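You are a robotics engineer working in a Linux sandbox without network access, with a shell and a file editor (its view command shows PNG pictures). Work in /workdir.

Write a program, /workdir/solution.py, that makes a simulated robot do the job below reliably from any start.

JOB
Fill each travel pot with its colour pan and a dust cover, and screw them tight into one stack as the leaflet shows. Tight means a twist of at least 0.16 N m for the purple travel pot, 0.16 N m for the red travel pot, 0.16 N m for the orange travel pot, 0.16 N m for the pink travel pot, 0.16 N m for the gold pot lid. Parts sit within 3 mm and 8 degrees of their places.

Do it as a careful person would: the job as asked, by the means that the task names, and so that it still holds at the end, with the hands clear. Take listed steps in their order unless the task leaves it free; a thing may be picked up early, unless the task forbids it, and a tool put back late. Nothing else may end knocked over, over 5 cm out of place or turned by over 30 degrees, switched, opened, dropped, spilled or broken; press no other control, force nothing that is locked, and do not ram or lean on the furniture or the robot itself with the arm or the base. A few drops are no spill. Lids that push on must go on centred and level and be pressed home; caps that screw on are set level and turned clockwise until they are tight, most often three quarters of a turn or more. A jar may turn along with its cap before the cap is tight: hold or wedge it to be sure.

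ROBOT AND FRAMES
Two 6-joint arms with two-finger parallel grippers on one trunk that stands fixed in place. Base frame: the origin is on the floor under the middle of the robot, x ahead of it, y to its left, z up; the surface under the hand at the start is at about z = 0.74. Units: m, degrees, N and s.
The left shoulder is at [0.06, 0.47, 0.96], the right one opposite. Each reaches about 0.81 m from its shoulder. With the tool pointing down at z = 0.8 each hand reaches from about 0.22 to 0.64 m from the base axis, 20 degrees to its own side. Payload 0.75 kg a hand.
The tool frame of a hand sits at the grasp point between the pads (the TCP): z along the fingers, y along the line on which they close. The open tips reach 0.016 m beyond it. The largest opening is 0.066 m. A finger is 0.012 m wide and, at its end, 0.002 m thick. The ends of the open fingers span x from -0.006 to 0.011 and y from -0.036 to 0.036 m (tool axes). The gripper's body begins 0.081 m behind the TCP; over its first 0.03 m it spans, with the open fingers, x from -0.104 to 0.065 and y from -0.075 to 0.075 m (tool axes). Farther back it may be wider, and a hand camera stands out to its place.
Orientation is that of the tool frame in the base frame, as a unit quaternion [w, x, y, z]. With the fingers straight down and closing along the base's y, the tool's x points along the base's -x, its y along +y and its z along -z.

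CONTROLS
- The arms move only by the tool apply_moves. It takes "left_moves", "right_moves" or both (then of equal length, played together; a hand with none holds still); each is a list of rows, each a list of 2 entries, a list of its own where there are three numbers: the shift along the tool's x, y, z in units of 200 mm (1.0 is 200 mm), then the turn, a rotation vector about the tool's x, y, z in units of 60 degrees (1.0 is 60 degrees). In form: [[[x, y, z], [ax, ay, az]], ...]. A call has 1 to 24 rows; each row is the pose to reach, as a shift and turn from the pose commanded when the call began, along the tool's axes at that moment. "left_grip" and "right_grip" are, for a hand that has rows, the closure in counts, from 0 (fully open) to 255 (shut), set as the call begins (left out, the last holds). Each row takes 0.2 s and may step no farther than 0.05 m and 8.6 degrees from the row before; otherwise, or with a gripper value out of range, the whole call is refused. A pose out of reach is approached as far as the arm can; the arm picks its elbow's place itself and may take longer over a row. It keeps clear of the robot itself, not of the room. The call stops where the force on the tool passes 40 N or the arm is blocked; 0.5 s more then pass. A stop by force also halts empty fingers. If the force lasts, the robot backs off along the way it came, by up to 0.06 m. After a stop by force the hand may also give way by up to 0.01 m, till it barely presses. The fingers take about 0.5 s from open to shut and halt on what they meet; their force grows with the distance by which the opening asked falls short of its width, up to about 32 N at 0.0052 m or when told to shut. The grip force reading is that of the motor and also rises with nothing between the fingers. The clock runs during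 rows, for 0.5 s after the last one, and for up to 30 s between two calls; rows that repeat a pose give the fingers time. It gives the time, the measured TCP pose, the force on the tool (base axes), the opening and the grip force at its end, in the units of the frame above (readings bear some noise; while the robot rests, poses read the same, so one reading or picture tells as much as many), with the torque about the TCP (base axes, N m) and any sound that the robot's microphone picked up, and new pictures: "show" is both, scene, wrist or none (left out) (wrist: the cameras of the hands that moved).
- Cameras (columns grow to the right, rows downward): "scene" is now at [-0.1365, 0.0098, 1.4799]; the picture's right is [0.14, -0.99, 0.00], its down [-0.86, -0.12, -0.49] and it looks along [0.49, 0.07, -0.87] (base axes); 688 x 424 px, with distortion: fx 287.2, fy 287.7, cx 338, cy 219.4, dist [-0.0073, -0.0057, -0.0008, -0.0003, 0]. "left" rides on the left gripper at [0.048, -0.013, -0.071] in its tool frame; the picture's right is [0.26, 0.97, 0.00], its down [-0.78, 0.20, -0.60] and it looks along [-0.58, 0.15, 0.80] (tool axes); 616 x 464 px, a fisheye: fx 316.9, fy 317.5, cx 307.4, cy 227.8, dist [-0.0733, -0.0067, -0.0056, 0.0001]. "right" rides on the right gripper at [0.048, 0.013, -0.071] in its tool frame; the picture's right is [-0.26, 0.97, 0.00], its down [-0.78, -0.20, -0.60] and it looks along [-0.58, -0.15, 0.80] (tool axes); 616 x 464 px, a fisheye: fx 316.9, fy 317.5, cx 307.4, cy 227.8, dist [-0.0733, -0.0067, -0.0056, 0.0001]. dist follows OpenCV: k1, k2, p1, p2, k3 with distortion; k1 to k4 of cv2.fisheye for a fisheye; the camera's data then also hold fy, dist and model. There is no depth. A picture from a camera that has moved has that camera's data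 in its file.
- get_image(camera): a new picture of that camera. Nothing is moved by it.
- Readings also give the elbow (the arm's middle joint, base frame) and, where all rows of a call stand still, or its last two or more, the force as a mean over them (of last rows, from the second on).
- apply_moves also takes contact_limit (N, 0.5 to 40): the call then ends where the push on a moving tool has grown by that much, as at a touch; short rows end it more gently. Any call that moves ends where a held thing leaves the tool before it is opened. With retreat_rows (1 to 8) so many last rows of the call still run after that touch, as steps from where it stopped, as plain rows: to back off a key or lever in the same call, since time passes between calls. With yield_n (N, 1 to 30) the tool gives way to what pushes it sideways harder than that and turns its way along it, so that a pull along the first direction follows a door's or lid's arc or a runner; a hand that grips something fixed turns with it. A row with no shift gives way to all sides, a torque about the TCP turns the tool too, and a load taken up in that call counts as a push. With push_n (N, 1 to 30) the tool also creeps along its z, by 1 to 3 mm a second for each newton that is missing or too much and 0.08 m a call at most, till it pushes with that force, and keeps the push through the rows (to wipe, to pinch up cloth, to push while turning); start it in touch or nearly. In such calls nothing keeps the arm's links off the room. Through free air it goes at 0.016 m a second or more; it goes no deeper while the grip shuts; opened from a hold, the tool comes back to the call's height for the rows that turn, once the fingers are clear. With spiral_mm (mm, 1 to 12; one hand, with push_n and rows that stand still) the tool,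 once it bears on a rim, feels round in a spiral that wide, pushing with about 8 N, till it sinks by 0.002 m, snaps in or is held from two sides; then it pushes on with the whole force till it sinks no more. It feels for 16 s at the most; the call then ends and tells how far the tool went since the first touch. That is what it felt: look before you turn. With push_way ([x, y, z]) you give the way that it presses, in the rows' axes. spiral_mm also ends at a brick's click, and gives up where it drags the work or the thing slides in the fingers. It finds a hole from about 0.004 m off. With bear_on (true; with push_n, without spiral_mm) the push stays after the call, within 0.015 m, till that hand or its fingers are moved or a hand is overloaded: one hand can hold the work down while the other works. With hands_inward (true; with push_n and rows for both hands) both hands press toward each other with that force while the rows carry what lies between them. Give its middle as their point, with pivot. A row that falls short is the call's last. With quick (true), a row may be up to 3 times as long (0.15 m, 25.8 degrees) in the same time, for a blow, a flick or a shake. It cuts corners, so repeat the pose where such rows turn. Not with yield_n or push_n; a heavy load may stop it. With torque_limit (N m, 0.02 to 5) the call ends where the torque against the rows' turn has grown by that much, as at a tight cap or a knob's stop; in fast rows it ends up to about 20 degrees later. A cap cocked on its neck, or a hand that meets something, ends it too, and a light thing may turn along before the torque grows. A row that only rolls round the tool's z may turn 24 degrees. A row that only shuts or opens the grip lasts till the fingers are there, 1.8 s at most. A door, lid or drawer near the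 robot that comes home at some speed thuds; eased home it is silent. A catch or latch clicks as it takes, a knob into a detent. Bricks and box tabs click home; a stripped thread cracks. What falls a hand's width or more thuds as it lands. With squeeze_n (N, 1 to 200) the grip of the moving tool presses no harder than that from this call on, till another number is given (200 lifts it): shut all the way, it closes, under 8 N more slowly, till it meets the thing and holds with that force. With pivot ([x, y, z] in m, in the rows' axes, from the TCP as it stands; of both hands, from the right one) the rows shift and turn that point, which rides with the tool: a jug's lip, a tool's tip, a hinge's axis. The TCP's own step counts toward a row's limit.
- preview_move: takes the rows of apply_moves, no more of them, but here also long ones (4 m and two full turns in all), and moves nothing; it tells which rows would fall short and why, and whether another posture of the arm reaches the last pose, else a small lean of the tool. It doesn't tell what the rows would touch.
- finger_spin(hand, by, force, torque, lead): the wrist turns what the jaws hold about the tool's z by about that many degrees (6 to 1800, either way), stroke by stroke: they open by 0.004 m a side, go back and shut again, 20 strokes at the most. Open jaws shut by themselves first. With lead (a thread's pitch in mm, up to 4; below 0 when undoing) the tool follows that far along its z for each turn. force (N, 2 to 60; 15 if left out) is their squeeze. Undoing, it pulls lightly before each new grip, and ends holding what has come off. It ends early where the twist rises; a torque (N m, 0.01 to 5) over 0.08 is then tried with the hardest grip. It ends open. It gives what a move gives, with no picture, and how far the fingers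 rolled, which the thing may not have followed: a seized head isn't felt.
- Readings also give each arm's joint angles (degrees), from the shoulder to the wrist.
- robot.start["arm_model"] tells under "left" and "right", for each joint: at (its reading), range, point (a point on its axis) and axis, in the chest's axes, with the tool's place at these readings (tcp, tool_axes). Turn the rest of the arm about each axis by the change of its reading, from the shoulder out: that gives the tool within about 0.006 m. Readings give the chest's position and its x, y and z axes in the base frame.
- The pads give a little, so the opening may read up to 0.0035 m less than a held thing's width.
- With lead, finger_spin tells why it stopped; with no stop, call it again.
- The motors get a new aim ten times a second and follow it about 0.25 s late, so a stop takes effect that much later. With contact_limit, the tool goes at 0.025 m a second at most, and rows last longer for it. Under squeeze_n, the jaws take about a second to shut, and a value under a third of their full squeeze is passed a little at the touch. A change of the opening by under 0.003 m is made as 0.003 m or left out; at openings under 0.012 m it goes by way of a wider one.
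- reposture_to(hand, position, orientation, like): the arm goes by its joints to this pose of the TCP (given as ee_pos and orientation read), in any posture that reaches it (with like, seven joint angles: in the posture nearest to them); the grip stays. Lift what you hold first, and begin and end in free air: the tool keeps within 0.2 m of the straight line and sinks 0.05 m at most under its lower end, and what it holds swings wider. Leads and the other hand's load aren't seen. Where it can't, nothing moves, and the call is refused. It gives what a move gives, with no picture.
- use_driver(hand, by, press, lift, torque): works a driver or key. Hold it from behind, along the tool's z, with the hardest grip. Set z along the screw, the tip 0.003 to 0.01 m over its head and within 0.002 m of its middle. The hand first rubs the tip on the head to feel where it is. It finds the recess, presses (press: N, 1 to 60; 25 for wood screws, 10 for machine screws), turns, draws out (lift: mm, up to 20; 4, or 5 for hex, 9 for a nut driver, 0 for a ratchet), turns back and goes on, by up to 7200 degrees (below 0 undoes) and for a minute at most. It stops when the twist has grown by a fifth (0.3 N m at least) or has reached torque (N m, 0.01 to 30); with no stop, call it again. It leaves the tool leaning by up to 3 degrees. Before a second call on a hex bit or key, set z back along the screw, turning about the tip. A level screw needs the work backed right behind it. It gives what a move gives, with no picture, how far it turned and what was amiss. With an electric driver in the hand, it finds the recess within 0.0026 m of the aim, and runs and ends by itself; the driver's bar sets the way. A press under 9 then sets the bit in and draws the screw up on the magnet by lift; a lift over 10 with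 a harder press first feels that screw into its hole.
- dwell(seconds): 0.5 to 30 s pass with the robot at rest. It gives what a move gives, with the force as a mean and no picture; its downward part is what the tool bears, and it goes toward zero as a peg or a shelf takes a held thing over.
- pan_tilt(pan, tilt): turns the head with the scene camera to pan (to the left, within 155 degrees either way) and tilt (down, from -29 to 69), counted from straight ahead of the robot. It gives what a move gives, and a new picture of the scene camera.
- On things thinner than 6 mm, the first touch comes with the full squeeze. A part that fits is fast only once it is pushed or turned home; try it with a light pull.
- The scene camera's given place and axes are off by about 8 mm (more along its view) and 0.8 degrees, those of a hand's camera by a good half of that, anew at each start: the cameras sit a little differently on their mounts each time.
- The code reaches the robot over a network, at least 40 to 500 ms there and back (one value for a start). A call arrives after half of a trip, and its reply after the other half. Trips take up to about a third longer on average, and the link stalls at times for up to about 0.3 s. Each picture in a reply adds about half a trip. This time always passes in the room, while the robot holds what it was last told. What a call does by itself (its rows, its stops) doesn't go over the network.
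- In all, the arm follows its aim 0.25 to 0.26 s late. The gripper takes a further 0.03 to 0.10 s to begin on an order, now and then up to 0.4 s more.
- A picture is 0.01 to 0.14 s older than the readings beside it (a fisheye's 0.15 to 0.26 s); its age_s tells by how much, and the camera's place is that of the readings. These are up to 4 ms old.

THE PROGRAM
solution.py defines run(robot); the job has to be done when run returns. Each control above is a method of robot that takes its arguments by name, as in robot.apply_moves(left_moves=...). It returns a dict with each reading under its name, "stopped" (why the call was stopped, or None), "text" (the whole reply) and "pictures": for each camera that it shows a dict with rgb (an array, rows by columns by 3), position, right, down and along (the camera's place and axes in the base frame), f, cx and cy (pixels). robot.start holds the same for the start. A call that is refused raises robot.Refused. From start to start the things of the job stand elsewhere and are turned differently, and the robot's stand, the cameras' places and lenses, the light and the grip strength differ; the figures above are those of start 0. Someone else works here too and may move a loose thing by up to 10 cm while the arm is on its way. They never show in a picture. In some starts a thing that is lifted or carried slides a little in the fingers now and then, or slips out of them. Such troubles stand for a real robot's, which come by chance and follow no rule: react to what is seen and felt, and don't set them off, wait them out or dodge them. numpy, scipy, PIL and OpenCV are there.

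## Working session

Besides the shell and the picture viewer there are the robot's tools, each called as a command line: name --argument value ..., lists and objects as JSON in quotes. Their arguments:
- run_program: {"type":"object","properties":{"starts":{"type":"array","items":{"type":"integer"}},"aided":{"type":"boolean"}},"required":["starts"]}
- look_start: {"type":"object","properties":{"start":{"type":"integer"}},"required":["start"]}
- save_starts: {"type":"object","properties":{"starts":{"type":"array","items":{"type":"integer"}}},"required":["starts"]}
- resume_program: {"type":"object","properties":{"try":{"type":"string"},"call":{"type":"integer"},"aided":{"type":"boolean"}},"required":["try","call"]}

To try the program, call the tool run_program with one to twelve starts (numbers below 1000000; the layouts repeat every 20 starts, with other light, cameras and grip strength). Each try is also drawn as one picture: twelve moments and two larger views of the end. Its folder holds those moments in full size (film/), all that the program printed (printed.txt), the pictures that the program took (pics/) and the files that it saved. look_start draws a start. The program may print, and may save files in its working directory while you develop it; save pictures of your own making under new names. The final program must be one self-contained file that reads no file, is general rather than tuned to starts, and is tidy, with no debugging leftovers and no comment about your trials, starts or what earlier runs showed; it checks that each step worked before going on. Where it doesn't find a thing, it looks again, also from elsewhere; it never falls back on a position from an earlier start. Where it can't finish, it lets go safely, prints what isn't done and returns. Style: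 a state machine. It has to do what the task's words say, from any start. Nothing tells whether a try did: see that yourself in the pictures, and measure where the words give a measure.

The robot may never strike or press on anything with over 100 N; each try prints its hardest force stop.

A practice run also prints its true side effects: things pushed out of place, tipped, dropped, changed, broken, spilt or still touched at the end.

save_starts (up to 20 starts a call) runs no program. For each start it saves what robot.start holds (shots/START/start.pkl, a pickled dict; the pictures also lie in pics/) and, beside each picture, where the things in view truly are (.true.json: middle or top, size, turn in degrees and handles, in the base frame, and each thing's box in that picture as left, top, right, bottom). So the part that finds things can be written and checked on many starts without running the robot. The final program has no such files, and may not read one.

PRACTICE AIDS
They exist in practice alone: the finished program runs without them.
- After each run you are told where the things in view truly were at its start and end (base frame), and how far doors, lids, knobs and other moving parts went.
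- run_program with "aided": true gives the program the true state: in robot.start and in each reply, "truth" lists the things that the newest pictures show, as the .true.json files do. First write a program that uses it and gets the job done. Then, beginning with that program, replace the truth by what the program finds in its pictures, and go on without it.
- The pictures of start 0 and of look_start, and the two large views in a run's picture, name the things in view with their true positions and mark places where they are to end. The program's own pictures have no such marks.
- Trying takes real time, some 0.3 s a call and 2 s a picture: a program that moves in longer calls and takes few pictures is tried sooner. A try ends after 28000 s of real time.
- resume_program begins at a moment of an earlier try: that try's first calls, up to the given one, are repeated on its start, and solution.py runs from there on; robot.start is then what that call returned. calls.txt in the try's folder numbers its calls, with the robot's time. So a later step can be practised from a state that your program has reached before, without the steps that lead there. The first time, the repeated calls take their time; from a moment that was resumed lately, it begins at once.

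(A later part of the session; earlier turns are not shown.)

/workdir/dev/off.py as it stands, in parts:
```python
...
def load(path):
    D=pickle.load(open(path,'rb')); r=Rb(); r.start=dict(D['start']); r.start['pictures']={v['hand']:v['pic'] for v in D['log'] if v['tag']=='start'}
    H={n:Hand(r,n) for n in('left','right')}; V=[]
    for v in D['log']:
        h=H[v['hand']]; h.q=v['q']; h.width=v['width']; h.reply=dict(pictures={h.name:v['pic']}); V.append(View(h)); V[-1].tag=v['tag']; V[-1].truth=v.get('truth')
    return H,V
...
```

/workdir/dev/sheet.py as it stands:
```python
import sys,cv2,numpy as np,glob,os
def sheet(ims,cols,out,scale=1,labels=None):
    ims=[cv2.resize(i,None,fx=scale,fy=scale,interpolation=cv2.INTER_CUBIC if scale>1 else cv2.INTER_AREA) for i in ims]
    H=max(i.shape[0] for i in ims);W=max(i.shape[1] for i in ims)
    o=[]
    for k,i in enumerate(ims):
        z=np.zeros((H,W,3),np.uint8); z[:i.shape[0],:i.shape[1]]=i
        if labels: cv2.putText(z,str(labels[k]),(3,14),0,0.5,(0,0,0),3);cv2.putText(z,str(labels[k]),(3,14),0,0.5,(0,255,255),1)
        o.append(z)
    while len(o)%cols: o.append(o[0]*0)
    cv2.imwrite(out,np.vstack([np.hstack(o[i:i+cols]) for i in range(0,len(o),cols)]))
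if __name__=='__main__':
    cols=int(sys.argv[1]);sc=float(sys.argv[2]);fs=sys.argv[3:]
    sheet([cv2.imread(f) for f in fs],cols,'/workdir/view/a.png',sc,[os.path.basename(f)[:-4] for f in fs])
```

```bash
cd /workdir && cat dev/sel.py dev/rl.py dev/e2.py; diff src_v2/d_job.py src/d_job.py | head -150; grep -n "SET_ON" -A14 runs/023_start10/trace.txt | head -40 | cut -c1-200
```

```text
import sys,os
exec(open('dev/evl.py').read().split("import os\nRUNS")[0])
def runs(pat): return [os.path.basename(os.path.dirname(p)) for p in sorted(glob.glob(f'runs/{pat}/log.pkl'))]
def select(rs,which):
    for r in rs:
        cache='dev/off_%s.npy'%r
        if not os.path.exists(cache): np.save(cache,offset(rload(r+'/',lambda k,v:v['tag']=='survey')[1]))
        c=np.load(cache); H,V=rload(r+'/',which)
        for k,v in V.items():
            v.run,v.k=r,k; v.id=f'{r[1:3]}_{r[9:]}:{k}'
            v.T=[(n,p+np.r_[1,p[:2]]@c,t) for n,p,t in truths(v)]
            for t in v.T:
                if t[1][2]<TABLE+0.002: t[1][2]=TABLE
            v.hand.q,v.hand.width=v.q,v.width
            yield v
def tile(v,fits,at,size=300,span=0.04):
    d=np.linalg.norm(at-v.camera()[0]); Hh=int(317*span/d); sc=size/(2*Hh)
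    c=np.round(v.pixels(at[None])[0]).astype(int)
    im=cv2.copyMakeBorder(cv2.cvtColor(v.rgb,cv2.COLOR_RGB2BGR),Hh+200,Hh+200,Hh+200,Hh+200,0)[c[1]+200:c[1]+200+2*Hh,c[0]+200:c[0]+200+2*Hh]
    im=cv2.resize(im,(size,size),interpolation=cv2.INTER_CUBIC)
    for f,col in zip(fits,((0,255,0),(255,0,255),(255,255,0))):
        if f is None: continue
        T=upright(f.axis); px=v.pixels(f.shape.outline(T.T@(v.camera()[0]-f.place),48)@T.T+f.place)
        for u,sh in zip((px-c+Hh+0.5)*sc-0.5,v.shows(px)): cv2.circle(im,tuple(np.round(u*16).astype(int).tolist()),14,col if sh else (255,100,0),-1,cv2.LINE_AA,4)
    return im
def mk(v,shape,place,axis=UP): return Fit(v,shape,place,axis,0,np.eye(3))
exec(open('dev/off.py').read()); exec(open('src/d_job.py').read())
def rload(run,which=None):
    path=glob.glob(f'runs/{run}log.pkl' if run.endswith('/') else f'runs/{run}*/log.pkl')[0]
    D=pickle.load(open(path,'rb')); r=Rb(); r.start=dict(D['start']); r.start['pictures']={v['hand']:v['pic'] for v in D['log'] if v['tag']=='start'}
    H={n:Hand(r,n) for n in('left','right')}; V={}
    last={v['hand']:v['error'] for v in D['log']}
    for n,h in H.items(): h.error=last[n].copy()
    for k,v in enumerate(D['log']):
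        if which is not None and not (k in which if not callable(which) else which(k,v)): continue
        h=H[v['hand']]; h.q=v['q']; h.width=v['width']; pic=dict(v['pic']); pic['rgb']=cv2.imdecode(pic['rgb'],1); h.reply=dict(pictures={h.name:pic}); V[k]=View(h); V[k].log=v; V[k].tag=v['tag']; V[k].rgb=pic['rgb']
    return H,V
def overlay(v,fits,sc=1):
    im=cv2.cvtColor(v.rgb,cv2.COLOR_RGB2BGR)
    im=cv2.resize(im,None,fx=sc,fy=sc,interpolation=cv2.INTER_CUBIC)
    for f in fits:
        if f is None: continue
        T=upright(f.axis)
        P=f.shape.outline(T.T@(v.camera()[0]-f.place),int(30*sc))@T.T+f.place
        px=v.pixels(P); uv=(px+0.5)*sc-0.5
        for u,sh in zip(uv,v.shows(px)): cv2.circle(im,tuple(np.round(u*16).astype(int).tolist()),12,(0,255,0) if sh else (255,100,0),-1,cv2.LINE_AA,4)
        cv2.putText(im,'%s %.2f'%(f.name or '',f.support),tuple((uv.min(0)-[0,4]).astype(int).tolist()),0,0.45,(255,0,0),1,cv2.LINE_AA)
    return im
if __name__=='__main__' and len(sys.argv)>3 and sys.argv[1]=='show':
    ks=list(map(int,sys.argv[3:])); H,V=rload(sys.argv[2],ks)
    sheet([overlay(V[k],V[k].detect()) for k in ks],min(3,len(ks)),'view/a.png',1,[f'{k} {V[k].tag}' for k in ks])
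exec(open('dev/sel.py').read())
from collections import defaultdict
R=defaultdict(list); ims=[];names=[]
for v in select(runs(sys.argv[1]),lambda k,v:v['load'] and (len(sys.argv)<3 or sys.argv[2] in v['load'][0])):
    ld=mkload(v); p,r=v.hand.pose(); f0=mk(v,ld.part.shape,p+r@ld.foot,r@ld.axis); a0=ld.axis.copy(); foot0=ld.foot.copy()
    f=Job.find_load(None,v); n=ld.part.name
    T=sorted([t for t in v.T if t[0]==n],key=lambda t:np.linalg.norm(t[1]-f0.place))
    if not f: print(v.id,n,'FAIL'); ims.append(tile(v,[f0],f0.place+0.008*UP,250,0.035)); names.append(v.id+' FAIL'); continue
    tilt=np.degrees(np.arccos(f.axis[2])); tt=T[0][2] if T else np.nan
    d=1000*(f.place-T[0][1]) if T else np.zeros(3)
    R[n.split()[-1]].append((f.support,tilt-tt,*d))
    if abs(tilt-tt)>2 or f.support<0.75 or tt>=2 or n=='lid':
        print(v.id,v.tag,n,'sup %.2f tilt %.1f true %s'%(f.support,tilt,tt),'d',1000*(ld.foot-foot0),'a',(ld.axis-a0)[:2]/DEG,'err',d)
        ims.append(tile(v,[f,f0],f0.place+0.008*UP,250,0.035)); names.append(v.id)
for n,r in R.items(): r=np.array(r); print(n,len(r),'min sup %.2f'%r[:,0].min(),'mean',np.nanmean(r,0).round(2),'sd',np.nanstd(r,0).round(2))
if ims: sheet(ims[:36],6,'view/a.png',1,names[:36])
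6c6
< PITCH, THREAD = 25.3 * MM, 4.0 * MM
---
> PITCH, THREAD = 25.25 * MM, 4.0 * MM
10c10
< TRIES, CARRIES = 8, 60
---
> PATIENCE = 50
26a27,31
> def final_tilts(shape):
>     """The tilts of the grip by which a part may go onto the stack."""
>     return TILTS[:3] if shape in SEATS else TILTS[:1]
> 
> 
35c40
<         self.done, self.carries, self.troubles = 0, 0, []
---
>         self.done, self.caught, self.troubles, self.states = 0, False, 0, [0] * (len(STEPS) + 1)
39c44,45
<         while state and self.troubles.count(self.done) < TRIES + 3:
---
>         while state and self.states[self.done] < PATIENCE + 5:
>             self.states[self.done] += 1
40a47,48
>                 if self.states[self.done] == PATIENCE:
>                     raise Trouble("too many tries")
44c52
<                 self.troubles.append(self.done)
---
>                 self.troubles += 1
72,74c80,85
<         hand.go(stance, width=part.shape.opening)
<         hand.settle(stance, 0.0008, 0.001, 3)
<         self.close(hand, part.shape.width)
---
>         for _ in range(3):
>             hand.go(stance, width=part.shape.opening)
>             hand.settle(stance, 0.0008, 0.001, 3)
>             self.close(hand, part.shape.width)
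>             if abs(hand.stance()[2] - stance[2]) < 0.0025:
>                 break
105,106c116
<         self.carries += 1
<         if not plan or self.carries > CARRIES:
---
>         if not plan:
113c123
<         """Brings a part to where the builder can take it from straight above, or else nearer to there."""
---
>         """Brings a part to where the builder can take it for the stack, or else nearer to there."""
116,117c126,127
<         beyond = ~builder.reaches(gripping(builder, part.shape, spots, 0, 0) + (HOVER + 0.02) * RISE)
<         costs += beyond * (3 + 10 * apart(spots, builder.shoulder)) + 100 * (apart(spots, part.place) < 0.02)
---
>         strain = builder.strain(gripping(builder, part.shape, spots, 0, final_tilts(part.shape)[-1] / 2))
>         costs += np.minimum(strain, 3 + 10 * apart(spots, builder.shoulder)) + 100 * (apart(spots, part.place) < 0.02)
121,122c131,132
<             cost = bench.grasp(builder, part.shape, spot, 0, others)[0]
<             return cost if cost < 3 else 5 + bench.best_grasp([builder], part.shape, spot, others)
---
>             cost = bench.best_grasp([builder], part.shape, spot, others, final_tilts(part.shape))[0]
>             return cost if cost < 3 else 5 + bench.best_grasp([builder], part.shape, spot, others)[0]
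137c147
<         """Brings the load just over the stack's mouth. Gives that stance."""
---
>         """Brings the load level over the stack's mouth. Gives that stance."""
140,141c150,151
<         fit, screwed = self.find_load(view), load.part.shape not in SEATS
<         if not fit or abs(load.tilt()) > (4 if screwed else 10) or abs(load.foot[0]) > (0.003 if screwed else 0.008):
---
>         fit = self.find_load(view)
>         if not fit or abs(load.tilt()) > final_tilts(load.part.shape)[-1] + 10:
146c156
<         stance = hand.bringing(load.foot, self.top + (POT.height + 0.003) * UP, swing, 0 if screwed else load.tilt())
---
>         stance = hand.bringing(load.foot, self.top + (POT.height + 0.003) * UP, swing, load.tilt() * (abs(load.tilt()) > 1.5))
158a169,179
>     def nudge(self):
>         """Moves a part that may lie askew on the stack to the middle, from two sides."""
>         hand = self.builder
>         for swing in (0, 90):
>             stance = np.r_[self.stack.place + (self.stack.shape.height + 0.018) * UP, swing, 0]
>             self.travel(hand, stance + HOVER * RISE, width=OPEN)
>             hand.go(stance)
>             hand.settle(stance, 0.001, 0.001, 3)
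>             hand.grip(SHAPES[self.done].width + 0.001)
>             self.let_go(hand, OPEN)
> 
188,189c209,210
<         """Measures how the load lies in the fingers."""
<         hand, best = view.hand, None
---
>         """Measures how the load lies in the fingers; a pitch has to earn its place by a clearly better fit."""
>         hand, fits = view.hand, []
190a212,213
>         if load.part.shape is not COVER:
>             view.mask[:] = 1
193c216
<             span = 0.008 if best else 0.003
---
>             span = 0.008 if pitch else 0.004
196,202c219,225
<             if fit and (not best or fit.support > best.support):
<                 best = fit
<             if best and best.support > 0.8:
<                 break
<         if best and best.support > 0.55:
<             load.foot, load.axis = turn.T @ (best.place - position), turn.T @ best.axis
<             return best
---
>             if fit and fit.support > 0.55:
>                 fits.append((fit.support - abs(pitch) / 80, fit))
>         view.mask_fingers()
>         if fits:
>             fit = max(fits, key=lambda option: option[0])[1]
>             load.foot, load.axis = turn.T @ (fit.place - position), turn.T @ fit.axis
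>             return fit
208,209c231,232
<         if fit and fit.support > 0.65 and abs(fit.place[2] - foot[2]) < 0.004 + loose / 2:
<             self.top, self.stack.place = fit.place, np.r_[fit.place[:2], TABLE]
---
>         if fit and fit.support > 0.65 and abs(fit.place[2] - foot[2]) < 0.005 + loose / 2:
>             self.top, self.stack.place = np.r_[fit.place[:2], (fit.place[2] + foot[2]) / 2], np.r_[fit.place[:2], TABLE]
218c241,248
<         if fit and fit.support > 0.6 and abs(fit.place[2] - seat[2]) < 0.002 and view.name_of(shape, fit.place) == STEPS[self.done]:
---
>         if fit and fit.support > 0.6 and abs(fit.place[2] - seat[2]) < 0.004 and view.name_of(shape, fit.place) == STEPS[self.done]:
>             return fit
> 
>     def find_stray(self, view):
>         """Finds the pan or cover of this step, if it lies flat on the top pot's rim."""
>         shape, rim = SHAPES[self.done], self.stack.place + self.stack.shape.height * UP
>         fit = view.locate(shape, rim, 0.024, 0.003)
>         if fit and fit.support > 0.75 and abs(fit.place[2] - rim[2]) < 0.004 and view.name_of(shape, fit.place) == STEPS[self.done]:
223c253
<         foot = self.stack.place + pots_on(self.done) * PITCH * UP
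---
>         stack, name = self.stack, ([BASE] + STEPS[::3])[pots_on(self.done + self.caught)]
225,226c255,257
<         fits = [view.locate(POT, view.search(POT, foot, shifts), 0.003) for view in views]
<         fits = [fit for fit in fits if fit and fit.support > 0.6 and abs(fit.place[2] - foot[2]) < 0.006]
---
>         fits = [view.locate(stack.shape, view.search(stack.shape, stack.place, shifts), 0.003, 0.003) for view in views]
>         fits = [fit for fit in fits if fit and fit.support > 0.6 and abs(fit.place[2] - TABLE) < 0.006
>                 and fit.view.name_of(stack.shape, fit.place) == name]
228c259,260
<             self.stack.place = np.r_[max(group(fits, 0.008), key=len)[0].place[:2], TABLE]
---
>             stack.place = np.r_[max(group(fits, 0.008), key=len)[0].place[:2], TABLE]
>         return bool(fits)
201:SET_ON 0  real 300
202-  #78 235.9 r st [ 411.97 -154.38  819.33   82.52   -0.14] w 49.0 F [-8.2, -6.9, 0.9] M [0.12, -0.06, -0.06]  
203-  #79 240.8 r st [390.58 -71.84 812.6  150.31   0.33] w 49.0 F [-4.4, -4.6, -1.7] M [0.08, -0.16, 0.06]  
204-     miss [-1.3  -1.39 -0.94  0.31  0.33] lag [-0.04  0.   -0.19  0.04 -0.18  0.24]
205-   view 30 right black pot [422 -62 756] t0 y-87
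206-   held: support 0.99 foot [-0.35 -0.06 20.26] d [-0.22 -0.06  0.03] axis [0.51 0.34] was [0.08 0.09]
207-   find_top: support 1.00 [421.41 -62.51 739.82] moved [ 1.41 -2.51 -0.18]
208-  #80 243.2 r st [420.64 -63.96 793.15 150.16   0.1 ] w 49.0 F [-3.7, -5.3, -1.5] M [0.13, -0.12, 0.03]  
209-     miss [-1.11 -1.5  -1.23  0.16  0.1 ] lag [-0.03  0.14 -0.5   0.14  0.19  0.06]
210-  #81 244.9 r st [421.41 -62.58 795.22 149.89  -0.04] w 49.0 F [-6.1, -7.3, -1.1] M [0.07, -0.2, 0.04]  
211-     miss [-0.35 -0.12  0.83 -0.11 -0.04] lag [-0.03  0.16 -0.15  0.04  0.01 -0.14]
212-  #82 246.7 r st [421.99 -61.91 789.45 149.89  -0.1 ] w 49.0 F [5.7, 6.2, -1.0] M [-0.19, 0.12, -0.03]  
213-     miss [ 0.23  0.55  0.07 -0.11 -0.1 ] lag [-0.03 -0.05  0.13  0.03  0.04 -0.14]
214-  #83 248.0 r st [422.21 -61.75 789.46 149.89  -0.12] w 49.0 F [-5.5, -5.7, 8.0] M [-0.04, -0.06, -0.05]  
215-  #84 251.9 r st [ 421.93  -60.65  787.27 -149.49   -0.05] w 49.0 F [3.1, 4.4, 5.8] M [-0.02, -0.14, 0.03]  
--
433:SET_ON 3  real 627
434-  #177 455.7 r st [364.33 -61.64 824.45  84.68  -0.03] w 48.8 F [-7.1, -8.0, 0.4] M [0.21, -0.04, -0.07]  
435-  #178 460.0 r st [394.69 -68.61 837.44 150.11   0.  ] w 48.8 F [-1.8, -0.1, -1.9] M [-0.02, -0.08, 0.06]  
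436-     miss [-0.45  0.36 -0.7   0.11  0.  ] lag [-0.06 -0.08  0.01  0.07  0.03  0.06]
437-   view 43 right purple pot [424 -59 781] t0 y29 | cover [423 -59 791] t0 y-38 | red pot [396 -69 834] t1 y-136
438-   held: support 1.00 foot [ 1.23 -0.08 19.93] d [ 0.58 -0.08  0.39] axis [0.33 0.27] was [-0.09  0.03]
439-   find_top: support 0.93 [423.49 -57.8  763.94] moved [ 0.2   0.8  -1.36]
440-  #179 462.4 r st [421.45 -59.43 817.74 149.93   0.33] w 48.8 F [-5.6, -6.8, -1.1] M [0.19, -0.03, -0.01]  
441-     miss [-0.9  -1.16 -0.43 -0.07  0.33] lag [ 0.02  0.01 -0.11 -0.05 -0.23 -0.04]
442-  #180 464.1 r st [421.6  -58.04 818.15 150.09   0.05] w 48.8 F [-4.5, -4.0, -2.3] M [0.1, -0.18, 0.02]  
443-     miss [-0.75  0.23 -0.02  0.09  0.05] lag [-0.09 -0.01 -0.02  0.04 -0.06  0.06]
444-  #181 465.8 r st [421.79 -57.75 818.69 149.89  -0.02] w 48.8 F [-3.1, -5.0, -1.6] M [0.06, -0.16, 0.03]  
445-     miss [-0.56  0.52  0.52 -0.11 -0.02] lag [-0.1   0.03  0.06  0.05 -0.07 -0.14]
446-  #182 467.4 r st [421.32 -58.05 817.36 149.94   0.2 ] w 48.8 F [-4.1, -5.1, -1.6] M [0.04, -0.17, -0.01]  
447-     miss [-1.03  0.22 -0.81 -0.06  0.2 ] lag [-0.08 -0.12  0.07 -0.04 -0.16 -0.03]
--
646:SET_ON 6  real 955
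647-  #269 647.0 r st [ 397.72 -118.18  846.53   82.35   -0.32] w 48.8 F [-7.6, -8.4, 0.6] M [0.16, -0.13, -0.04]  
648-  #270 651.4 r st [393.6  -68.89 861.78 150.06   0.44] w 48.8 F [-4.1, -4.3, -2.5] M [0.15, -0.09, -0.03]  
649-     miss [-1.1  -0.64 -2.17  0.06  0.44] lag [-0.   -0.19 -0.05 -0.15 -0.15  0.14]
650-   view 54 right red pan [425 -58 806] t0 y-117 | red pot [424 -58 806] t0 y34 | cover [423 -58 816] t0 y-128
651-   held: support 0.99 foot [-0.11 -0.04 21.67] d [-0.15 -0.04  1.63] axis [-1.49  0.5 ] was [0.14 0.02]
652-   find_top: support 0.77 [422.82 -58.32 789.5 ] moved [-0.02 -0.48 -1.1 ]
653-  #271 653.9 r st [422.56 -60.69 843.08 150.16   0.52] w 48.8 F [-1.3, -1.6, -2.3] M [-0.05, 0.06, 0.01]  
```

```bash
cd /workdir && cat src/b_view.py
```

```text
HUES = {"purple": (-100, -42), "pink": (-42, -6), "red": (-6, 10), "orange": (10, 29)}
WOOD = np.array([200.0, 160.0, 115.0])

# One finger in the tool frame as x, y beyond its inner face, z.
FINGER_EDGES = MM * np.array([[[-2.14, 0.09, 14.2], [-27.22, 7.09, -55.9]], [[4.98, -0.14, 16.1], [-4.19, 0.13, 15.8]],
                              [[8.83, 3.4, 13.3], [15.36, 17.46, -19.1]]])
FINGER_OUTLINE = MM * np.array([[-4.5, 0, 16], [7, 0, 16.5], [9, 3.4, 13.3], [15.4, 17.5, -19], [18, 23, -33], [19, 41, -34],
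                                [21, 44, -47], [5, 60, -80], [-33, 8, -72]])


def circle(radius, height, count):
    angle = np.arange(count) * 2 * np.pi / count
    return np.stack([radius * np.cos(angle), radius * np.sin(angle), np.full(count, height)], axis=1)


def sample(image, pixels):
    grid = np.atleast_3d(pixels.astype(np.float32)) if pixels.ndim == 3 else pixels.astype(np.float32)[None]
    values = cv2.remap(image, grid, None, cv2.INTER_LINEAR)
    return values if pixels.ndim == 3 else values[0]


def greyness(rgb):
    return 200 * rgb.min(axis=-1) / (rgb.max(axis=-1) + 10)


def wooden(hue, saturation, value):
    return (abs(hue - 32) < 7) & (abs(saturation - 0.42) < 0.14) & (value > 0.4)


def lattice(span, way, other_span, other_way, step=0.0008):
    a, b = np.meshgrid(np.arange(-span, span, step), np.arange(-other_span, other_span, step))
    return np.outer(a, way) + np.outer(b, other_way)


def upright(axis):
    """A frame whose third axis is the given one."""
    side = unit(cross(axis, np.array([1.0, 0, 0])))
    return np.array([cross(side, axis), side, axis]).T


class Shape:
    """A round part in mm: its solid rings (inner and outer radius, bottom, top), the circles that show as edges
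    (radius, height, and +1, -1 or 0 for the near, the far or both sides), circles that lie on its paint, and its
    grip (width, height of the fingertips, and how far above them the pads bear). Slack is how far glare may shift its edges."""

    def __init__(self, solids, edges, paint, grip, metal_rim=False, slack=0.3):
        self.width, self.tips, self.bearing = MM * np.array(grip)
        self.opening = min(self.width + 0.016, OPEN)
        self.solids = MM * np.array(solids)
        self.edges = [(MM * radius, MM * height, side) for radius, height, side in edges]
        self.paint = np.vstack([circle(MM * radius, MM * height, 32) for radius, height in paint])
        self.metal_rim, self.slack = metal_rim, MM * slack
        self.radius, self.height = self.solids[:, 1].max(), self.solids[:, 3].max()

    def visible(self, points, eye):
        along = points[:, None] + unit(eye - points)[:, None] * np.arange(1, 45)[:, None] * MM
        radial, height = np.hypot(along[..., 0], along[..., 1]), along[..., 2]
        hidden = [(radial > a) & (radial < b) & (height > c) & (height < d) for a, b, c, d in self.solids]
        return ~np.any(hidden, axis=(0, 2))

    def outline(self, eye, count):
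        points = np.vstack([circle(radius, height, count) for radius, height, _ in self.edges])
        sides = np.repeat([side for _, _, side in self.edges], count)
        facing = (unit(points[:, :2]) * unit(eye - points)[:, :2]).sum(axis=1)
        return points[self.visible(points, eye) & (sides * facing >= 0.1 * abs(sides))]


def pot(inside=((19.25, 31.3, 0),), paint=((20.5, 31.3), (24.45, 8), (24.45, 16)), below=0.0):
    """The shape of a pot, on top of so many mm of other pots."""
    edges = [*inside, (21.8, 31.3, -1), (24.9, 24.5, -1), (24.9, 0, 1)]
    return Shape([(0, 24.9, 0, below + 24.5), (19.25, 21.8, 0, below + 31.3)], [(r, below + z, side) for r, z, side in edges],
                 [(r, below + z) for r, z in paint], (49.8, below + 4, 12))


POT = pot()
BALM = pot([(19.0, 26.5, -1), (19.25, 31.3, 1)], [(21.8, 28), (23, 24.6), (24.45, 16)])
SHOULDER = Shape([(0, 24.9, 0, 24.5)], [(24.9, 24.5, 0)], [(23, 24.6)], (49.8, 4, 12))
PAN = Shape([(0, 18, 0, 10.5)], [(17.6, 10.5, 0)], [(14, 10.5)], (36, 5, 4), metal_rim=True)
COVER = Shape([(0, 18.55, 0, 1), (0, 6, 0, 10)], [(18.55, 1, 0)], [(15, 1)], (11, 3.5, 4))
LID = Shape([(0, 25, 0, 11), (0, 23, 0, 13)], [(24.5, 12.3, -1), (23.1, 13, 1), (24.9, 0, 1)], [(21, 13), (10, 13)], (50, 3, 6), slack=0.6)


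class Fit:
    """Where a picture shows a part: the middle of its foot, its axis and how well its edges agree."""

    def __init__(self, view, shape, place, axis, support, information):
        self.view, self.shape, self.place, self.axis, self.support = view, shape, place, axis, support
        position, turn = view.camera()
        self.name, self.seen = None, turn.T @ (place - position)
        way, distance = unit(self.seen), np.linalg.norm(self.seen)
        pixel = distance / view.focal[0]
        spread = np.linalg.inv(turn.T @ information @ turn + np.eye(3) / 0.05 ** 2) + (0.25 * pixel) ** 2 * np.eye(3)
        spread += (0.35 * pixel * distance / shape.radius) ** 2 * np.outer(way, way)
        self.weight = np.linalg.cholesky(np.linalg.inv(spread)).T


class View:
    """A picture of a hand's camera with the joint angles at which it was taken."""

    def __init__(self, hand):
        picture = hand.reply["pictures"][hand.name]
        self.hand, self.q, self.width = hand, hand.q.copy(), hand.width
        self.focal = np.array([picture["f"], picture["fy"]])
        self.centre = np.array([picture["cx"] + 0.9, picture["cy"] + 0.3])
        self.dist = picture["dist"]
        self.image = cv2.GaussianBlur(picture["rgb"].astype(np.float32), (0, 0), 0.7)
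        hue, saturation, value = cv2.split(cv2.cvtColor(self.image / 255, cv2.COLOR_RGB2HSV))
        wood = (abs(hue - 32) < 9) & (abs(saturation - 0.38) < 0.16) & (value > 0.45)
        self.gain = WOOD / np.median(self.image[wood], axis=0) if wood.sum() > 3000 else np.ones(3)
        self.mask_fingers()

    def camera(self):
        (p, r), (offset, turn) = self.hand.pose(self.q), self.hand.mount()
        return p + r @ offset, r @ turn

    def pixels(self, points, camera=None):
        position, turn = camera or self.camera()
        local = (points - position) @ turn
        radial = np.hypot(local[..., 0], local[..., 1]) + 1e-12
        angle = np.minimum(np.arctan2(radial, local[..., 2]), 1.35)
        bent = angle * np.polyval(np.r_[self.dist[::-1], 1], angle * angle)
        return local[..., :2] * (bent / radial)[..., None] * self.focal + self.centre

    def finger_points(self, points):
        moved = points + [0, self.width / 2, 0]
        return np.array([moved, moved * [1, -1, 1]])

    def mask_fingers(self):
        mask = np.zeros(self.image.shape[:2], np.uint8)
        cv2.circle(mask, tuple(self.centre.astype(int).tolist()), 300, 1, -1)
        share = np.linspace(0, 1, 8)[:, None]
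        ring = FINGER_OUTLINE[:, None] * (1 - share) + np.roll(FINGER_OUTLINE, -1, axis=0)[:, None] * share
        for finger in self.finger_points(ring.reshape(-1, 3)):
            cv2.fillPoly(mask, [np.round(self.pixels(finger, self.hand.mount())).astype(np.int32)], 0)
        self.mask = cv2.erode(mask, np.ones((9, 9)), borderValue=0).astype(np.float32)

    def shows(self, pixels):
        return sample(self.mask, pixels) > 0.99

    def colours(self, rgb):
        """Hue, saturation and value with the table's wood as the reference for cast and exposure."""
        hsv = cv2.cvtColor(np.float32(rgb * self.gain / 255).reshape(-1, 1, 3), cv2.COLOR_RGB2HSV).reshape(np.shape(rgb))
        return (hsv[..., 0] + 120) % 360 - 120, hsv[..., 1], hsv[..., 2]

    def normals(self, points, tangents, camera):
        pixels = self.pixels(points, camera)
        along = unit(self.pixels(points + 1e-4 * tangents, camera) - pixels)
        return pixels, along[:, ::-1] * [-1, 1]

    def edges(self, pixels, normals, reach, ridge=False):
        """Offset along each normal to the nearest strong edge or grey line, and its strength."""
        steps = np.arange(-reach - 1, reach + 1.01, 0.5)
        lines = sample(self.image, pixels[:, None] + normals[:, None] * steps[:, None])
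        if ridge:
            grey = greyness(lines)
            response = 2 * grey[:, 2:-2] - 0.5 * (grey[:, :-4] + grey[:, 4:])
            response = (response - response.min(axis=1, keepdims=True)) / 2
        else:
            response = np.linalg.norm(lines[:, 3:-1] - lines[:, 1:-3], axis=2)
        steps = steps[2:-2]
        before, middle, after = response[:, :-2], response[:, 1:-1], response[:, 2:]
        peaks = middle * (middle >= before) * (middle >= after)
        best = np.arange(len(pixels)), np.argmax(peaks * np.exp(-0.5 * (steps[1:-1] / reach) ** 2), axis=1)
        bend = np.minimum(before[best] - 2 * middle[best] + after[best], -1e-6)
        return steps[1:-1][best[1]] + 0.25 * np.clip((before[best] - after[best]) / bend, -1, 1), peaks[best]

    def fit(self, shape, place, axis=UP, spread=(0.01, 0.01, 0.003), lean=1e-4, reaches=(3, 2, 2)):
        """Fits a part's edges, starting from a guess that is good to the given spread and lean."""
        camera, frame = self.camera(), upright(axis)
        distance = np.linalg.norm(place - camera[0])
        count, slack = int(np.clip(9 / distance, 28, 90)), max(0.9, shape.slack * self.focal[0] / distance)
        prior = np.diag(1 / np.r_[spread, lean, lean] ** 2)
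        state = np.zeros(5)
        for reach in reaches:
            turn, foot = rot(frame[:, :2] @ state[3:]) @ frame, place + state[:3]
            local = shape.outline(turn.T @ (camera[0] - foot), count)
            arms = local @ turn.T
            pixels, normals = self.normals(foot + arms, unit(cross(turn[:, 2], arms)), camera)
            offsets, strengths = self.edges(pixels, normals, reach, shape.metal_rim)
            shown = self.shows(pixels)
            if shown.mean() < 0.3:
                return None
            slope = np.stack([((self.pixels(foot + arms + step, camera) - pixels) * normals).sum(axis=1) / 1e-5
                              for step in 1e-5 * np.eye(3)], axis=1)
            jac = np.hstack([slope, cross(arms, slope) @ frame[:, :2]])
            found, step = shown & (strengths > 4), np.zeros(5)
            for scale in (reach, reach / 2, reach / 4, reach / 4):
                weights = found / (1 + ((offsets - jac @ step) / scale) ** 2) / 0.7 ** 2
                normal = jac.T @ (jac * weights[:, None])
                step = np.linalg.solve(normal + prior, jac.T @ (weights * offsets) - prior @ state)
            state += step
        support = (found & (abs(offsets - jac @ step) < slack)).sum() / max(shown.sum(), 0.6 * len(shown))
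        return Fit(self, shape, place + state[:3], rot(frame[:, :2] @ state[3:]) @ axis, support, normal[:3, :3])

    def search(self, shape, place, shifts, axis=UP):
        """Tries a part at shifted places, and gives the one where its outline lies best on the picture's edges."""
        camera, frame = self.camera(), upright(axis)
        arms = shape.outline(frame.T @ (camera[0] - place), 36) @ frame.T
        normals = 1.5 * self.normals(place + arms, unit(cross(axis, arms)), camera)[1]
        pixels = self.pixels(place + shifts[:, None] + arms, camera)
        outside, inside, shown = sample(self.image, pixels + normals), sample(self.image, pixels - normals), self.shows(pixels)
        if shape.metal_rim:
            contrast = 2 * greyness(sample(self.image, pixels)) - greyness(outside) - greyness(inside)
        else:
            contrast = np.linalg.norm(outside - inside, axis=2)
        scores = (np.clip(contrast, 0, 40) * shown).sum(axis=1) / np.maximum(shown.sum(axis=1), 0.6 * len(arms))
        return place + shifts[scores.argmax()]

    def locate(self, shape, place, span, height_spread=0.0015):
        """Fits an upright part that stands within a span of a place."""
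        place = self.search(shape, place, lattice(span, np.eye(3)[0], span, np.eye(3)[1]))
        return self.fit(shape, place, spread=(0.003, 0.003, height_spread), reaches=(3, 2, 2))

    def hide(self, shape, place, axis):
        """Takes a held part out of the picture."""
        points = np.vstack([circle(outer + 0.0015, height, 24) for _, outer, *heights in shape.solids for height in heights])
        cv2.fillConvexPoly(self.mask, cv2.convexHull(np.int32(self.pixels(place + points @ upright(axis).T))), 0)

    def keep_within(self, points):
        inside = cv2.fillConvexPoly(np.zeros_like(self.mask), np.int32(np.round(self.pixels(points))), 1)
        self.mask *= inside

    def paint(self, shape, place, points):
        """Hue, saturation and value at those points of a part that can be seen."""
        pixels = self.pixels(place + points)
        seen = shape.visible(points, self.camera()[0] - place) & self.shows(pixels)
        return [channel[seen] for channel in self.colours(sample(self.image, pixels))]

    def name_of(self, shape, place):
        """The part that a shape standing at this place would be by its colours, if any."""
        hue, saturation, value = self.paint(shape, place, shape.paint)
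        if len(hue) < 14:
            return None
        if shape is LID:
            matches = {"lid": ((hue > 37) & (hue < 70) & (value > 0.55)) | ((saturation < 0.25) & (value > 0.8))}
        elif shape is COVER:
            matches = {"cover": (saturation < 0.2) & (value > 0.55)}
        elif shape is BALM:
            middle = self.paint(shape, place, circle(0.007, 0.029, 12))[2]
            matches = {"black pot": (value < 0.5) & (saturation < 0.6) & (middle.sum() > 0.7 * len(middle))}
        else:
            typical = np.percentile(hue[:16], 30) + 25 * min(np.median(saturation) - 0.5, 0)
            matches = {colour + (" pan" if shape is PAN else " pot"):
                       (abs(hue - typical) < 45) & (saturation > np.interp(hue, (10, 20, 26), (0.16, 0.3, 0.52)))
                       & ~wooden(hue, saturation, value) for colour, (low, high) in HUES.items() if low <= typical < high}
        return next((name for name, match in matches.items() if match.mean() > 0.75), None)

    def on_wood(self, shape, place):
        around = wooden(*self.paint(shape, place, circle(shape.radius + 0.006, 0, 32)))
        return len(around) >= 8 and around.mean() >= 0.4

    def detect(self, shapes=(POT, BALM, PAN, COVER, LID), height_spread=0.002):
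        """Finds the parts that stand on the table by their round tops, seen from straight above."""
        position = self.camera()[0]
        cell, level = 0.0015, TABLE + 0.015
        half = min(1.3 * (position[2] - level), 0.36)
        span = np.arange(-half, half, cell)
        grid = np.dstack([*np.meshgrid(position[0] + span, position[1] + span), np.full((len(span),) * 2, level)])
        pixels = self.pixels(grid)
        usable = np.float32(self.shows(pixels) & (np.hypot(span, span[:, None]) < half))
        plan = sample(self.image, pixels)
        gx, gy = cv2.Sobel(plan, -1, 1, 0) / 8, cv2.Sobel(plan, -1, 0, 1) / 8
        norm = usable / ((gx * gx + gy * gy).sum(axis=2) + 6.0 ** 2)
        fields = (gx * gx - gy * gy).sum(axis=2) * norm, 2 * (gx * gy).sum(axis=2) * norm
        rows, columns = np.mgrid[-24:25, -24:25]
        angle, fits = 2 * np.arctan2(rows, columns), []
        for shape in shapes:
            radius, height, _ = shape.edges[0]
            scale = (position[2] - level) / (position[2] - TABLE - height)
            ring = np.exp(-0.5 * ((np.hypot(rows, columns) - radius * scale / cell) / 0.8) ** 2)
            ring /= ring.sum()
            score = cv2.filter2D(fields[0], -1, ring * np.cos(angle)) + cv2.filter2D(fields[1], -1, ring * np.sin(angle))
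            score /= np.maximum(cv2.filter2D(usable, -1, ring), 0.7)
            for top in grid[(score > 0.3) & (score == cv2.dilate(score, np.ones((13, 13))))]:
                place = position + (top - position) / scale - UP * height
                fit = self.name_of(shape, place) and self.on_wood(shape, place) and self.fit(shape, place, spread=(0.01, 0.01, height_spread))
                if fit and fit.support > 0.6:
                    fit.name = self.name_of(shape, fit.place)
                    fits += [fit] * bool(fit.name)
        kept = []
        for fit in sorted(fits, key=lambda f: -f.support - f.shape.radius / 0.02):
            if all(np.linalg.norm(fit.place - other.place) > 0.03 for other in kept):
                kept.append(fit)
        return kept


def fit_mount(hand, views):
    """Finds how the camera sits on the hand from the edges of the fingers."""
    share = [np.linspace(0, 1, count)[:, None] for count in (14, 5, 12)]
    points = np.vstack([a + (b - a) * t for (a, b), t in zip(FINGER_EDGES, share)])
    ahead = np.vstack([a + (b - a) * (t + 0.01) for (a, b), t in zip(FINGER_EDGES, share)])
    view = views[0]
    points, ahead = view.finger_points(points).reshape(-1, 3), view.finger_points(ahead).reshape(-1, 3)
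    tangents = unit(ahead - points)
    grey = np.minimum(np.max([v.image.max(axis=2) for v in views], axis=0), 130)
    pixels, normals = view.normals(points, tangents, hand.nominal_mount)
    middles = view.pixels(view.finger_points(FINGER_EDGES.mean(axis=(0, 1))), hand.nominal_mount)
    outward = normals * np.sign(((pixels - np.repeat(middles, len(points) // 2, axis=0)) * normals).sum(axis=1))[:, None]
    shifts = MM * np.mgrid[-12:13:1.5, -12:13:1.5, -12:13:1.5].reshape(3, -1).T
    trials = view.pixels(points - shifts[:, None], hand.nominal_mount)
    contrast = (sample(grey, trials + 3 * outward) - sample(grey, trials - 3 * outward)).mean(axis=1)
    error = np.r_[shifts[contrast.argmax()], 0, 0, 0]
    expected, prior = np.array([0, 0, 0, -0.006, -0.002, 0]), np.diag(1 / np.repeat([0.004, 0.005], 3) ** 2)
    for reach in (6, 4, 3, 3):
        pixels, normals = view.normals(points, tangents, hand.mount(error))
        found = np.array([v.edges(pixels, normals, reach) for v in views])
        offsets = np.array([np.median(o[s >= np.median(s)]) for o, s in found.transpose(2, 1, 0)])
        jac = np.stack([((view.pixels(points, hand.mount(error + step)) - pixels) * normals).sum(axis=1) / 1e-6
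                        for step in 1e-6 * np.eye(6)], axis=1)
        step = np.zeros(6)
        for scale in (reach, reach / 3, reach / 6):
            weights = 1 / (1 + ((offsets - jac @ step) / scale) ** 2) / 0.6 ** 2
            normal = jac.T @ (jac * weights[:, None]) + prior
            step = np.linalg.solve(normal, jac.T @ (weights * offsets) - prior @ (error - expected))
        error += step
    hand.error[9:], hand.finger_fit = error, (error, normal)
    for v in views:
        v.mask_fingers()
    return np.median(abs(offsets - jac @ step))
```

```bash
cd /workdir && cat src/c_bench.py
```

```text
TILTS = (0, 8, 15, 21, 27, 33, 39, 45)


def group(fits, radius):
    """Groups the sightings of the same part."""
    groups = []
    for fit in sorted(fits, key=lambda f: -f.support):
        for members in groups:
            if members[0].name == fit.name and np.linalg.norm((members[0].place - fit.place)[:2]) < radius:
                members.append(fit)
                break
        else:
            groups.append([fit])
    return groups


def calibrate(hands, groups, scales):
    """Adjusts the joint offsets, base shift and camera mount of both arms until all sightings of each part agree.
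    Each picture may be off a little on its own. Returns the places of the parts and the median misfit."""
    views = list(dict.fromkeys(fit.view for members in groups for fit in members))
    first_place, first_view = 30, 30 + 2 * len(groups)
    spread = np.r_[np.tile(np.r_[DEG * np.array([2, 2, 2, 4, 3, 4]), [0.003] * 3, np.ones(6)], 2), np.ones(2 * len(groups)),
                   np.tile(np.repeat([0.0003, 0.0014], 3), len(views))]
    state = np.r_[hands[0].error, hands[1].error, np.ravel([np.median([f.place[:2] for f in g], axis=0) for g in groups]),
                  np.zeros(6 * len(views))]
    expected, prior = np.zeros(len(state)), np.diag(1 / spread ** 2)
    expected[first_place:first_view] = state[first_place:first_view]
    for k, hand in enumerate(hands):
        mount = slice(15 * k + 9, 15 * k + 15)
        expected[mount], prior[mount, mount] = hand.finger_fit
    for scale in scales:
        normal, gradient, misfits = prior.copy(), prior @ (state - expected), []
        frames = {view: (view.camera(), view.hand.chain(view.q + view.hand.error[:6])) for view in views}
        for number, members in enumerate(groups):
            spot = first_place + 2 * number + np.arange(2)
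            place = np.r_[state[spot], TABLE]
            for fit in members:
                (position, turn), (_, tool, axes, points) = frames[fit.view]
                own = first_view + 6 * views.index(fit.view) + np.arange(6)
                line = place - position
                loose = np.vstack([np.eye(3), cross(np.eye(3), line)]).T
                moves = np.vstack([cross(axes, place - points - fit.view.hand.error[6:9]), np.eye(3), tool.T, cross(tool.T, line)]).T
                jac = fit.weight @ turn.T @ np.hstack([-moves, np.eye(3)[:, :2], -loose])
                miss = fit.weight @ (turn.T @ (line - loose @ state[own]) - fit.seen)
                columns = np.r_[15 * hands.index(fit.view.hand) + np.arange(15), spot, own]
                weight = 1 / (1 + miss @ miss / scale ** 2)
                normal[np.ix_(columns, columns)] += weight * jac.T @ jac
                gradient[columns] += weight * jac.T @ miss
                misfits.append(np.linalg.norm(miss))
        state -= np.linalg.solve(normal, gradient)
        hands[0].error, hands[1].error = state[:15].copy(), state[15:30].copy()
    return [np.r_[xy, TABLE] for xy in state[first_place:first_view].reshape(-1, 2)], np.median(misfits)


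class Part:
    def __init__(self, name, shape, place, height=None):
        self.name, self.shape, self.place, self.height = name, shape, place, height or shape.height


class Load:
    """A part in a hand: its foot and its axis in the tool frame."""

    def __init__(self, hand, part, foot):
        position, turn = hand.pose()
        self.hand, self.part, self.foot, self.axis = hand, part, turn.T @ (foot - position), turn.T @ UP

    def place(self):
        position, turn = self.hand.pose()
        return position + turn @ self.foot

    def tilt(self):
        """The tilt of the hand at which the part is level."""
        return np.arctan2(-self.axis[0], -self.axis[2]) / DEG

    def balls(self):
        ring = np.vstack([circle(self.part.shape.radius - 0.005, 0.005, 10), [0, 0, 0.005]])
        return np.c_[self.foot + ring @ upright(self.axis).T, np.full(len(ring), 0.005)]


class Bench:
    """The loose parts, the bare wood, and the room that all other things leave. Wherever a picture shows wood,
    the line of sight is free."""

    CORNER, CELL = np.array([0.1, -0.7, TABLE]), np.array([0.005, 0.005, 0.01])

    def __init__(self, views, parts):
        self.parts = parts
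        cells = self.CORNER + self.CELL * np.moveaxis(np.mgrid[:160, :280, :1], 0, -1)[:, :, 0]
        heights = np.full(cells.shape[:2], 0.13)
        for view in views:
            wood = cv2.erode(np.float32(wooden(*view.colours(view.image))) * view.mask, np.ones((3, 3)))
            for level in np.arange(0, 0.13, 0.01):
                heights[(sample(wood, view.pixels(cells + level * UP)) > 0.99) & (heights > level)] = level
        for part in parts:
            heights[apart(cells, part.place) < part.shape.radius + 0.012] = 0
        heights = ndimage.grey_opening(heights, size=(3, 3))
        near, right = np.min([part.place[:2] for part in parts], axis=0)
        left = cells[0, (heights[cells[:, 0, 0] > near] == 0).sum(axis=0) > 30, 1].max()
        standing = ndimage.distance_transform_edt(heights == 0) * self.CELL[0] > 0.034
        standing &= (cells[..., 0] > near) & (cells[..., 1] > right - 0.03) & (cells[..., 1] < left)
        self.spots = cells[::2, ::2][standing[::2, ::2]]
        heights[(cells[..., 0] < near - 0.02) | (cells[..., 1] > left - 0.01)] = 0
        blobs, _ = ndimage.label(heights > 0.125)
        leaflets = ndimage.binary_dilation((blobs > 0) & (np.bincount(blobs.ravel())[blobs] > 400), iterations=4) & (heights > 0)
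        heights[leaflets] = np.minimum(1.4 * self.CELL[0] * np.cumsum(leaflets, axis=0), 0.23)[leaflets]
        heights[cells[..., 0] < 0.175] = 0.1
        self.heights = heights
        self.field = ndimage.distance_transform_edt(np.arange(32) * self.CELL[2] >= heights[..., None], sampling=self.CELL)

    def named(self, name):
        return [part for part in self.parts if part.name == name]

    def others(self, *parts):
        return [part for part in self.parts if part not in parts]

    def room(self, hand, stances, width, parts):
        """How far the hand keeps from the surroundings and the given parts."""
        points, radii = hand.balls(stances, width)
        gaps = ndimage.map_coordinates(self.field, np.moveaxis((points - self.CORNER) / self.CELL, -1, 0), order=1, mode="nearest")
        for part in parts:
            beside, above = apart(points, part.place) - part.shape.radius, points[..., 2] - TABLE - part.height
            gaps = np.minimum(gaps, np.hypot(np.maximum(beside, 0), np.maximum(above, 0)))
        return (gaps - radii).min(axis=-1)

    def sightings(self, view, stack):
        """What a picture shows on the table, apart from the stack and what it hides."""
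        eye, found = view.camera()[0], []
        for fit in view.detect():
            line = fit.place + fit.shape.height * UP + np.linspace(0, 1, 60)[:, None] * (eye - fit.place - fit.shape.height * UP)
            if not (stack and ((apart(line, stack.place) < 0.03) & (line[:, 2] < TABLE + stack.height + 0.015)).any()):
                found.append(fit)
        return found

    def route(self, hand, goal, parts):
        """The lowest arch to a stance that keeps clear of everything."""
        share = (1 - np.cos(np.linspace(0, np.pi, 41)))[:, None] / 2
        line = hand.stance() * (1 - share) + goal * share
        best = -np.inf, None
        for height in np.arange(0, 0.2, 0.01):
            path = hand.drawn_in(line + RISE * height * np.sin(np.pi * share).clip(0) ** 0.35)
            room = self.room(hand, path, hand.width if hand.load else OPEN, parts)
            ends = [room[end] + 0.2 * np.linalg.norm(path[:, :3] - path[end, :3], axis=1) for end in (0, -1)]
            spare = (room - np.minimum(np.minimum(*ends), 0.015)).min()
            if spare > best[0]:
                best = spare, path[1:]
            if spare > -0.002:
                break
        return best[1]

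    def grasp(self, hand, shape, place, tilt, parts):
        """Cost and stance of the best grip on a part at a place with a given tilt."""
        swings = np.arange(-150.0, 151, 10)
        stances = gripping(hand, shape, place, swings, tilt)
        usable = hand.reaches(stances) & hand.reaches(stances + HOVER * RISE)
        if not usable.any():
            return np.inf, None
        stances = stances[usable]
        column = stances[:, None] + RISE * HOVER * np.array([[0], [0.4]])
        room = np.minimum(self.room(hand, column, shape.opening, parts).min(axis=1), self.room(hand, stances + HOVER * RISE, OPEN, parts))
        costs = tilt / 25 + abs(stances[:, 3]) / 400 + hand.strain(stances) + (np.maximum(0.014 - room, 0) / 0.007) ** 2
        for k in np.argsort(costs)[:4]:
            if room[k] > 0.002 and hand.can_take(stances[k]):
                return costs[k], stances[k]
        return np.inf, None

    def best_grasp(self, hands, shape, place, parts, tilts=TILTS):
        return min((self.grasp(hand, shape, place, tilt, parts) for hand in hands for tilt in tilts), key=lambda option: option[0])

    def plan_move(self, hands, part, spots, costs, further=lambda spot: 0):
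        """The cheapest way to carry a part to one of the spots: hand, grip, spot and the swing there."""
        others, best = self.others(part), (np.inf, None)
        for hand in hands:
            for tilt in TILTS:
                cost, stance = self.grasp(hand, part.shape, part.place, tilt, others)
                least = cost + costs + hand.strain(gripping(hand, part.shape, spots, 0, tilt))
                for k in np.argsort(least)[:40:5]:
                    if least[k] < best[0]:
                        more, there = self.grasp(hand, part.shape, spots[k], tilt, others)
                        total = cost + costs[k] + more + further(spots[k])
                        best = min(best, (total, there is not None and (hand, stance, spots[k], there[3])), key=lambda option: option[0])
        return best[1]

    def rest_for(self, hand, site):
        """A spot near the hand where it can put its load down, and the swing there."""
        part = hand.load.part
        spots, costs = self.free_spots(part, site)
        costs += 5 * apart(spots, hand.stance()) + 4 * apart(spots, hand.shoulder)
        for spot in spots[np.argsort(costs)][::3]:
            cost, stance = self.grasp(hand, part.shape, spot, np.clip(hand.load.tilt(), -15, 45), self.others(part))
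            if cost < 4:
                return spot, stance[3]
        raise Trouble("no place to put the %s down" % part.name)

    def free_spots(self, part, site):
        """Spots where a part can stand clear of the site, with a cost for distance and crowding."""
        gaps = np.min([apart(self.spots, other.place) - other.shape.radius for other in self.others(part)], axis=0) - part.shape.radius
        free = (gaps > 0.016) & (apart(self.spots, site) > 0.1)
        return self.spots[free], 3 * apart(self.spots[free], part.place) + 25 * np.maximum(0.04 - gaps[free], 0)

    def hold_height(self, hand, place, parts, lowest=0.0):
        """The lowest height at which a level hand gets at the stack."""
        for height in np.arange(max(lowest, TABLE + 0.08), TABLE + 0.125, 0.005):
            way = hand.way_out(holding(hand, place, height))
            if self.room(hand, way, OPEN, parts).min() > 0.006 and all(map(hand.can_take, way)):
                return height
        return np.inf


def gripping(hand, shape, foot, swing, tilt):
    height = shape.tips + shape.bearing * np.cos(tilt * DEG) + 0.004 * np.sin(tilt * DEG)
    return hand.bringing(np.array([0, 0, 0.016 - shape.bearing]), foot + height * UP, swing, tilt)


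def holding(hand, place, height):
    """The stance in which a level hand holds the stack."""
    return hand.bringing(np.array([0, 0, 0.005]), np.r_[place[:2], height], 0, 90)
```

```bash
cd /workdir && cat dev/evl.py | head -40; cat dev/off.py; python3 - <<'EOF'
import pickle
D=pickle.load(open('/workdir/runs/024_start18/log.pkl','rb'))
print(D['log'][26]['truth'][:3])
EOF
```

```text
import sys
exec(open('dev/rl.py').read().split("if __name__")[0])
np.set_printoptions(precision=1,suppress=True,linewidth=200)
def short(n):
    if 'dust' in n: return 'cover'
    if 'gold' in n: return 'lid'
    if 'travel' in n or 'balm' in n or 'colour pan' in n: return n.split()[0]+' '+n.split()[-1]
def shape_of(name): return BALM if 'black' in name else {'pan':PAN,'pot':POT,'lid':LID,'cover':COVER}[name.split()[-1]]
def truths(v): return [(short(t['name']),np.array(t['centre'])-UP*shape_of(short(t['name'])).height/2,t['tilt']) for t in v.log['truth'] or [] if short(t['name'])]
def offset(V):
    d=[]
    for v in V.values():
        if v.tag=='survey':
            for f in v.detect():
                T=[p for n,p,_ in truths(v) if n==f.name and apart(p,f.place)<0.02]
                if T: d.append(np.r_[f.place[:2]-T[0][:2],0,T[0][:2]])
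    d=np.array(d); A=np.c_[np.ones(len(d)),d[:,3:]]
    c=np.linalg.lstsq(A,d[:,:3],rcond=None)[0]
    return c
def loadall(runs):
    out=[]
    for r in runs:
        H,V=rload(r)
        cache='dev/off_%s.npy'%r
        if not os.path.exists(cache): np.save(cache,offset(V))
        c=np.load(cache)
        for k,v in V.items():
            v.run,v.k=r,k
            v.T=[(n,p+np.r_[1,p[:2]]@c,t) for n,p,t in truths(v)]
            for t in v.T:
                if t[1][2]<TABLE+0.002: t[1][2]=TABLE
            out.append(v)
    return out
def mkload(v):
    name,foot,axis=v.log['load']; ld=Load.__new__(Load); ld.part=Part(name,shape_of(name),None); ld.foot,ld.axis=foot.copy(),axis.copy(); v.hand.load=ld; v.hand.q=v.q; v.hand.width=v.width
    return ld
import os
RUNS=[os.path.basename(p) for p in sorted(glob.glob('runs/02[02]_*'))]
import pickle,sys,time,glob
sys.path.insert(0,'dev')
for f in sorted(glob.glob('src/[a-c]_*.py')): exec(compile(open(f).read(),f,'exec'))
from sheet import sheet
np.set_printoptions(precision=2,suppress=True,linewidth=200)
LAY=pickle.load(open('dev/layouts.pkl','rb'))
def short(n):
    if 'dust' in n: return 'cover'
    if 'gold' in n: return 'lid'
    if 'travel' in n or 'balm' in n or 'colour pan' in n: return n.split()[0]+' '+n.split()[-1]
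class Rb: pass
def load(path):
    D=pickle.load(open(path,'rb')); r=Rb(); r.start=dict(D['start']); r.start['pictures']={v['hand']:v['pic'] for v in D['log'] if v['tag']=='start'}
    H={n:Hand(r,n) for n in('left','right')}; V=[]
    for v in D['log']:
        h=H[v['hand']]; h.q=v['q']; h.width=v['width']; h.reply=dict(pictures={h.name:v['pic']}); V.append(View(h)); V[-1].tag=v['tag']; V[-1].truth=v.get('truth')
    return H,V
def overlay(v,fits,sc=1,extra=None):
    im=cv2.cvtColor(np.uint8(np.clip(v.image,0,255)),cv2.COLOR_RGB2BGR); 
    im[v.mask<0.5]=im[v.mask<0.5]*0.8+[40,0,0]
    im=cv2.resize(im,None,fx=sc,fy=sc,interpolation=cv2.INTER_CUBIC)
    for f in fits:
        side=unit(cross(f.axis,np.array([1.,0,0]))); T=np.array([cross(side,f.axis),side,f.axis]).T
        P=f.shape.outline(T.T@(v.camera()[0]-f.place),int(30*sc))@T.T+f.place
        uv=(v.pixels(P)+0.5)*sc-0.5
        for u in uv: cv2.circle(im,tuple(np.round(u*16).astype(int).tolist()),8,(0,255,0),-1,cv2.LINE_AA,4)
        cv2.putText(im,'%s %.2f'%(f.name,f.support),tuple((uv.min(0)-[0,4]).astype(int).tolist()),0,0.45,(255,0,0),1,cv2.LINE_AA)
    return im
[{'name': 'black balm pot', 'centre': [0.349, 0.096, 0.756], 'size': [0.05, 0.05, 0.032], 'yaw': 119.0, 'tilt': 0, 'foot_top_z': [0.74, 0.771]}, {'name': 'purple colour pan', 'centre': [0.35, 0.096, 0.781], 'size': [0.036, 0.036, 0.011], 'yaw': -131.0, 'tilt': 0, 'foot_top_z': [0.775, 0.786]}, {'name': 'dust cover', 'centre': [0.61, 0.207, 0.745], 'size': [0.037, 0.037, 0.01], 'yaw': 33.0, 'tilt': 0, 'foot_top_z': [0.74, 0.75]}]
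```

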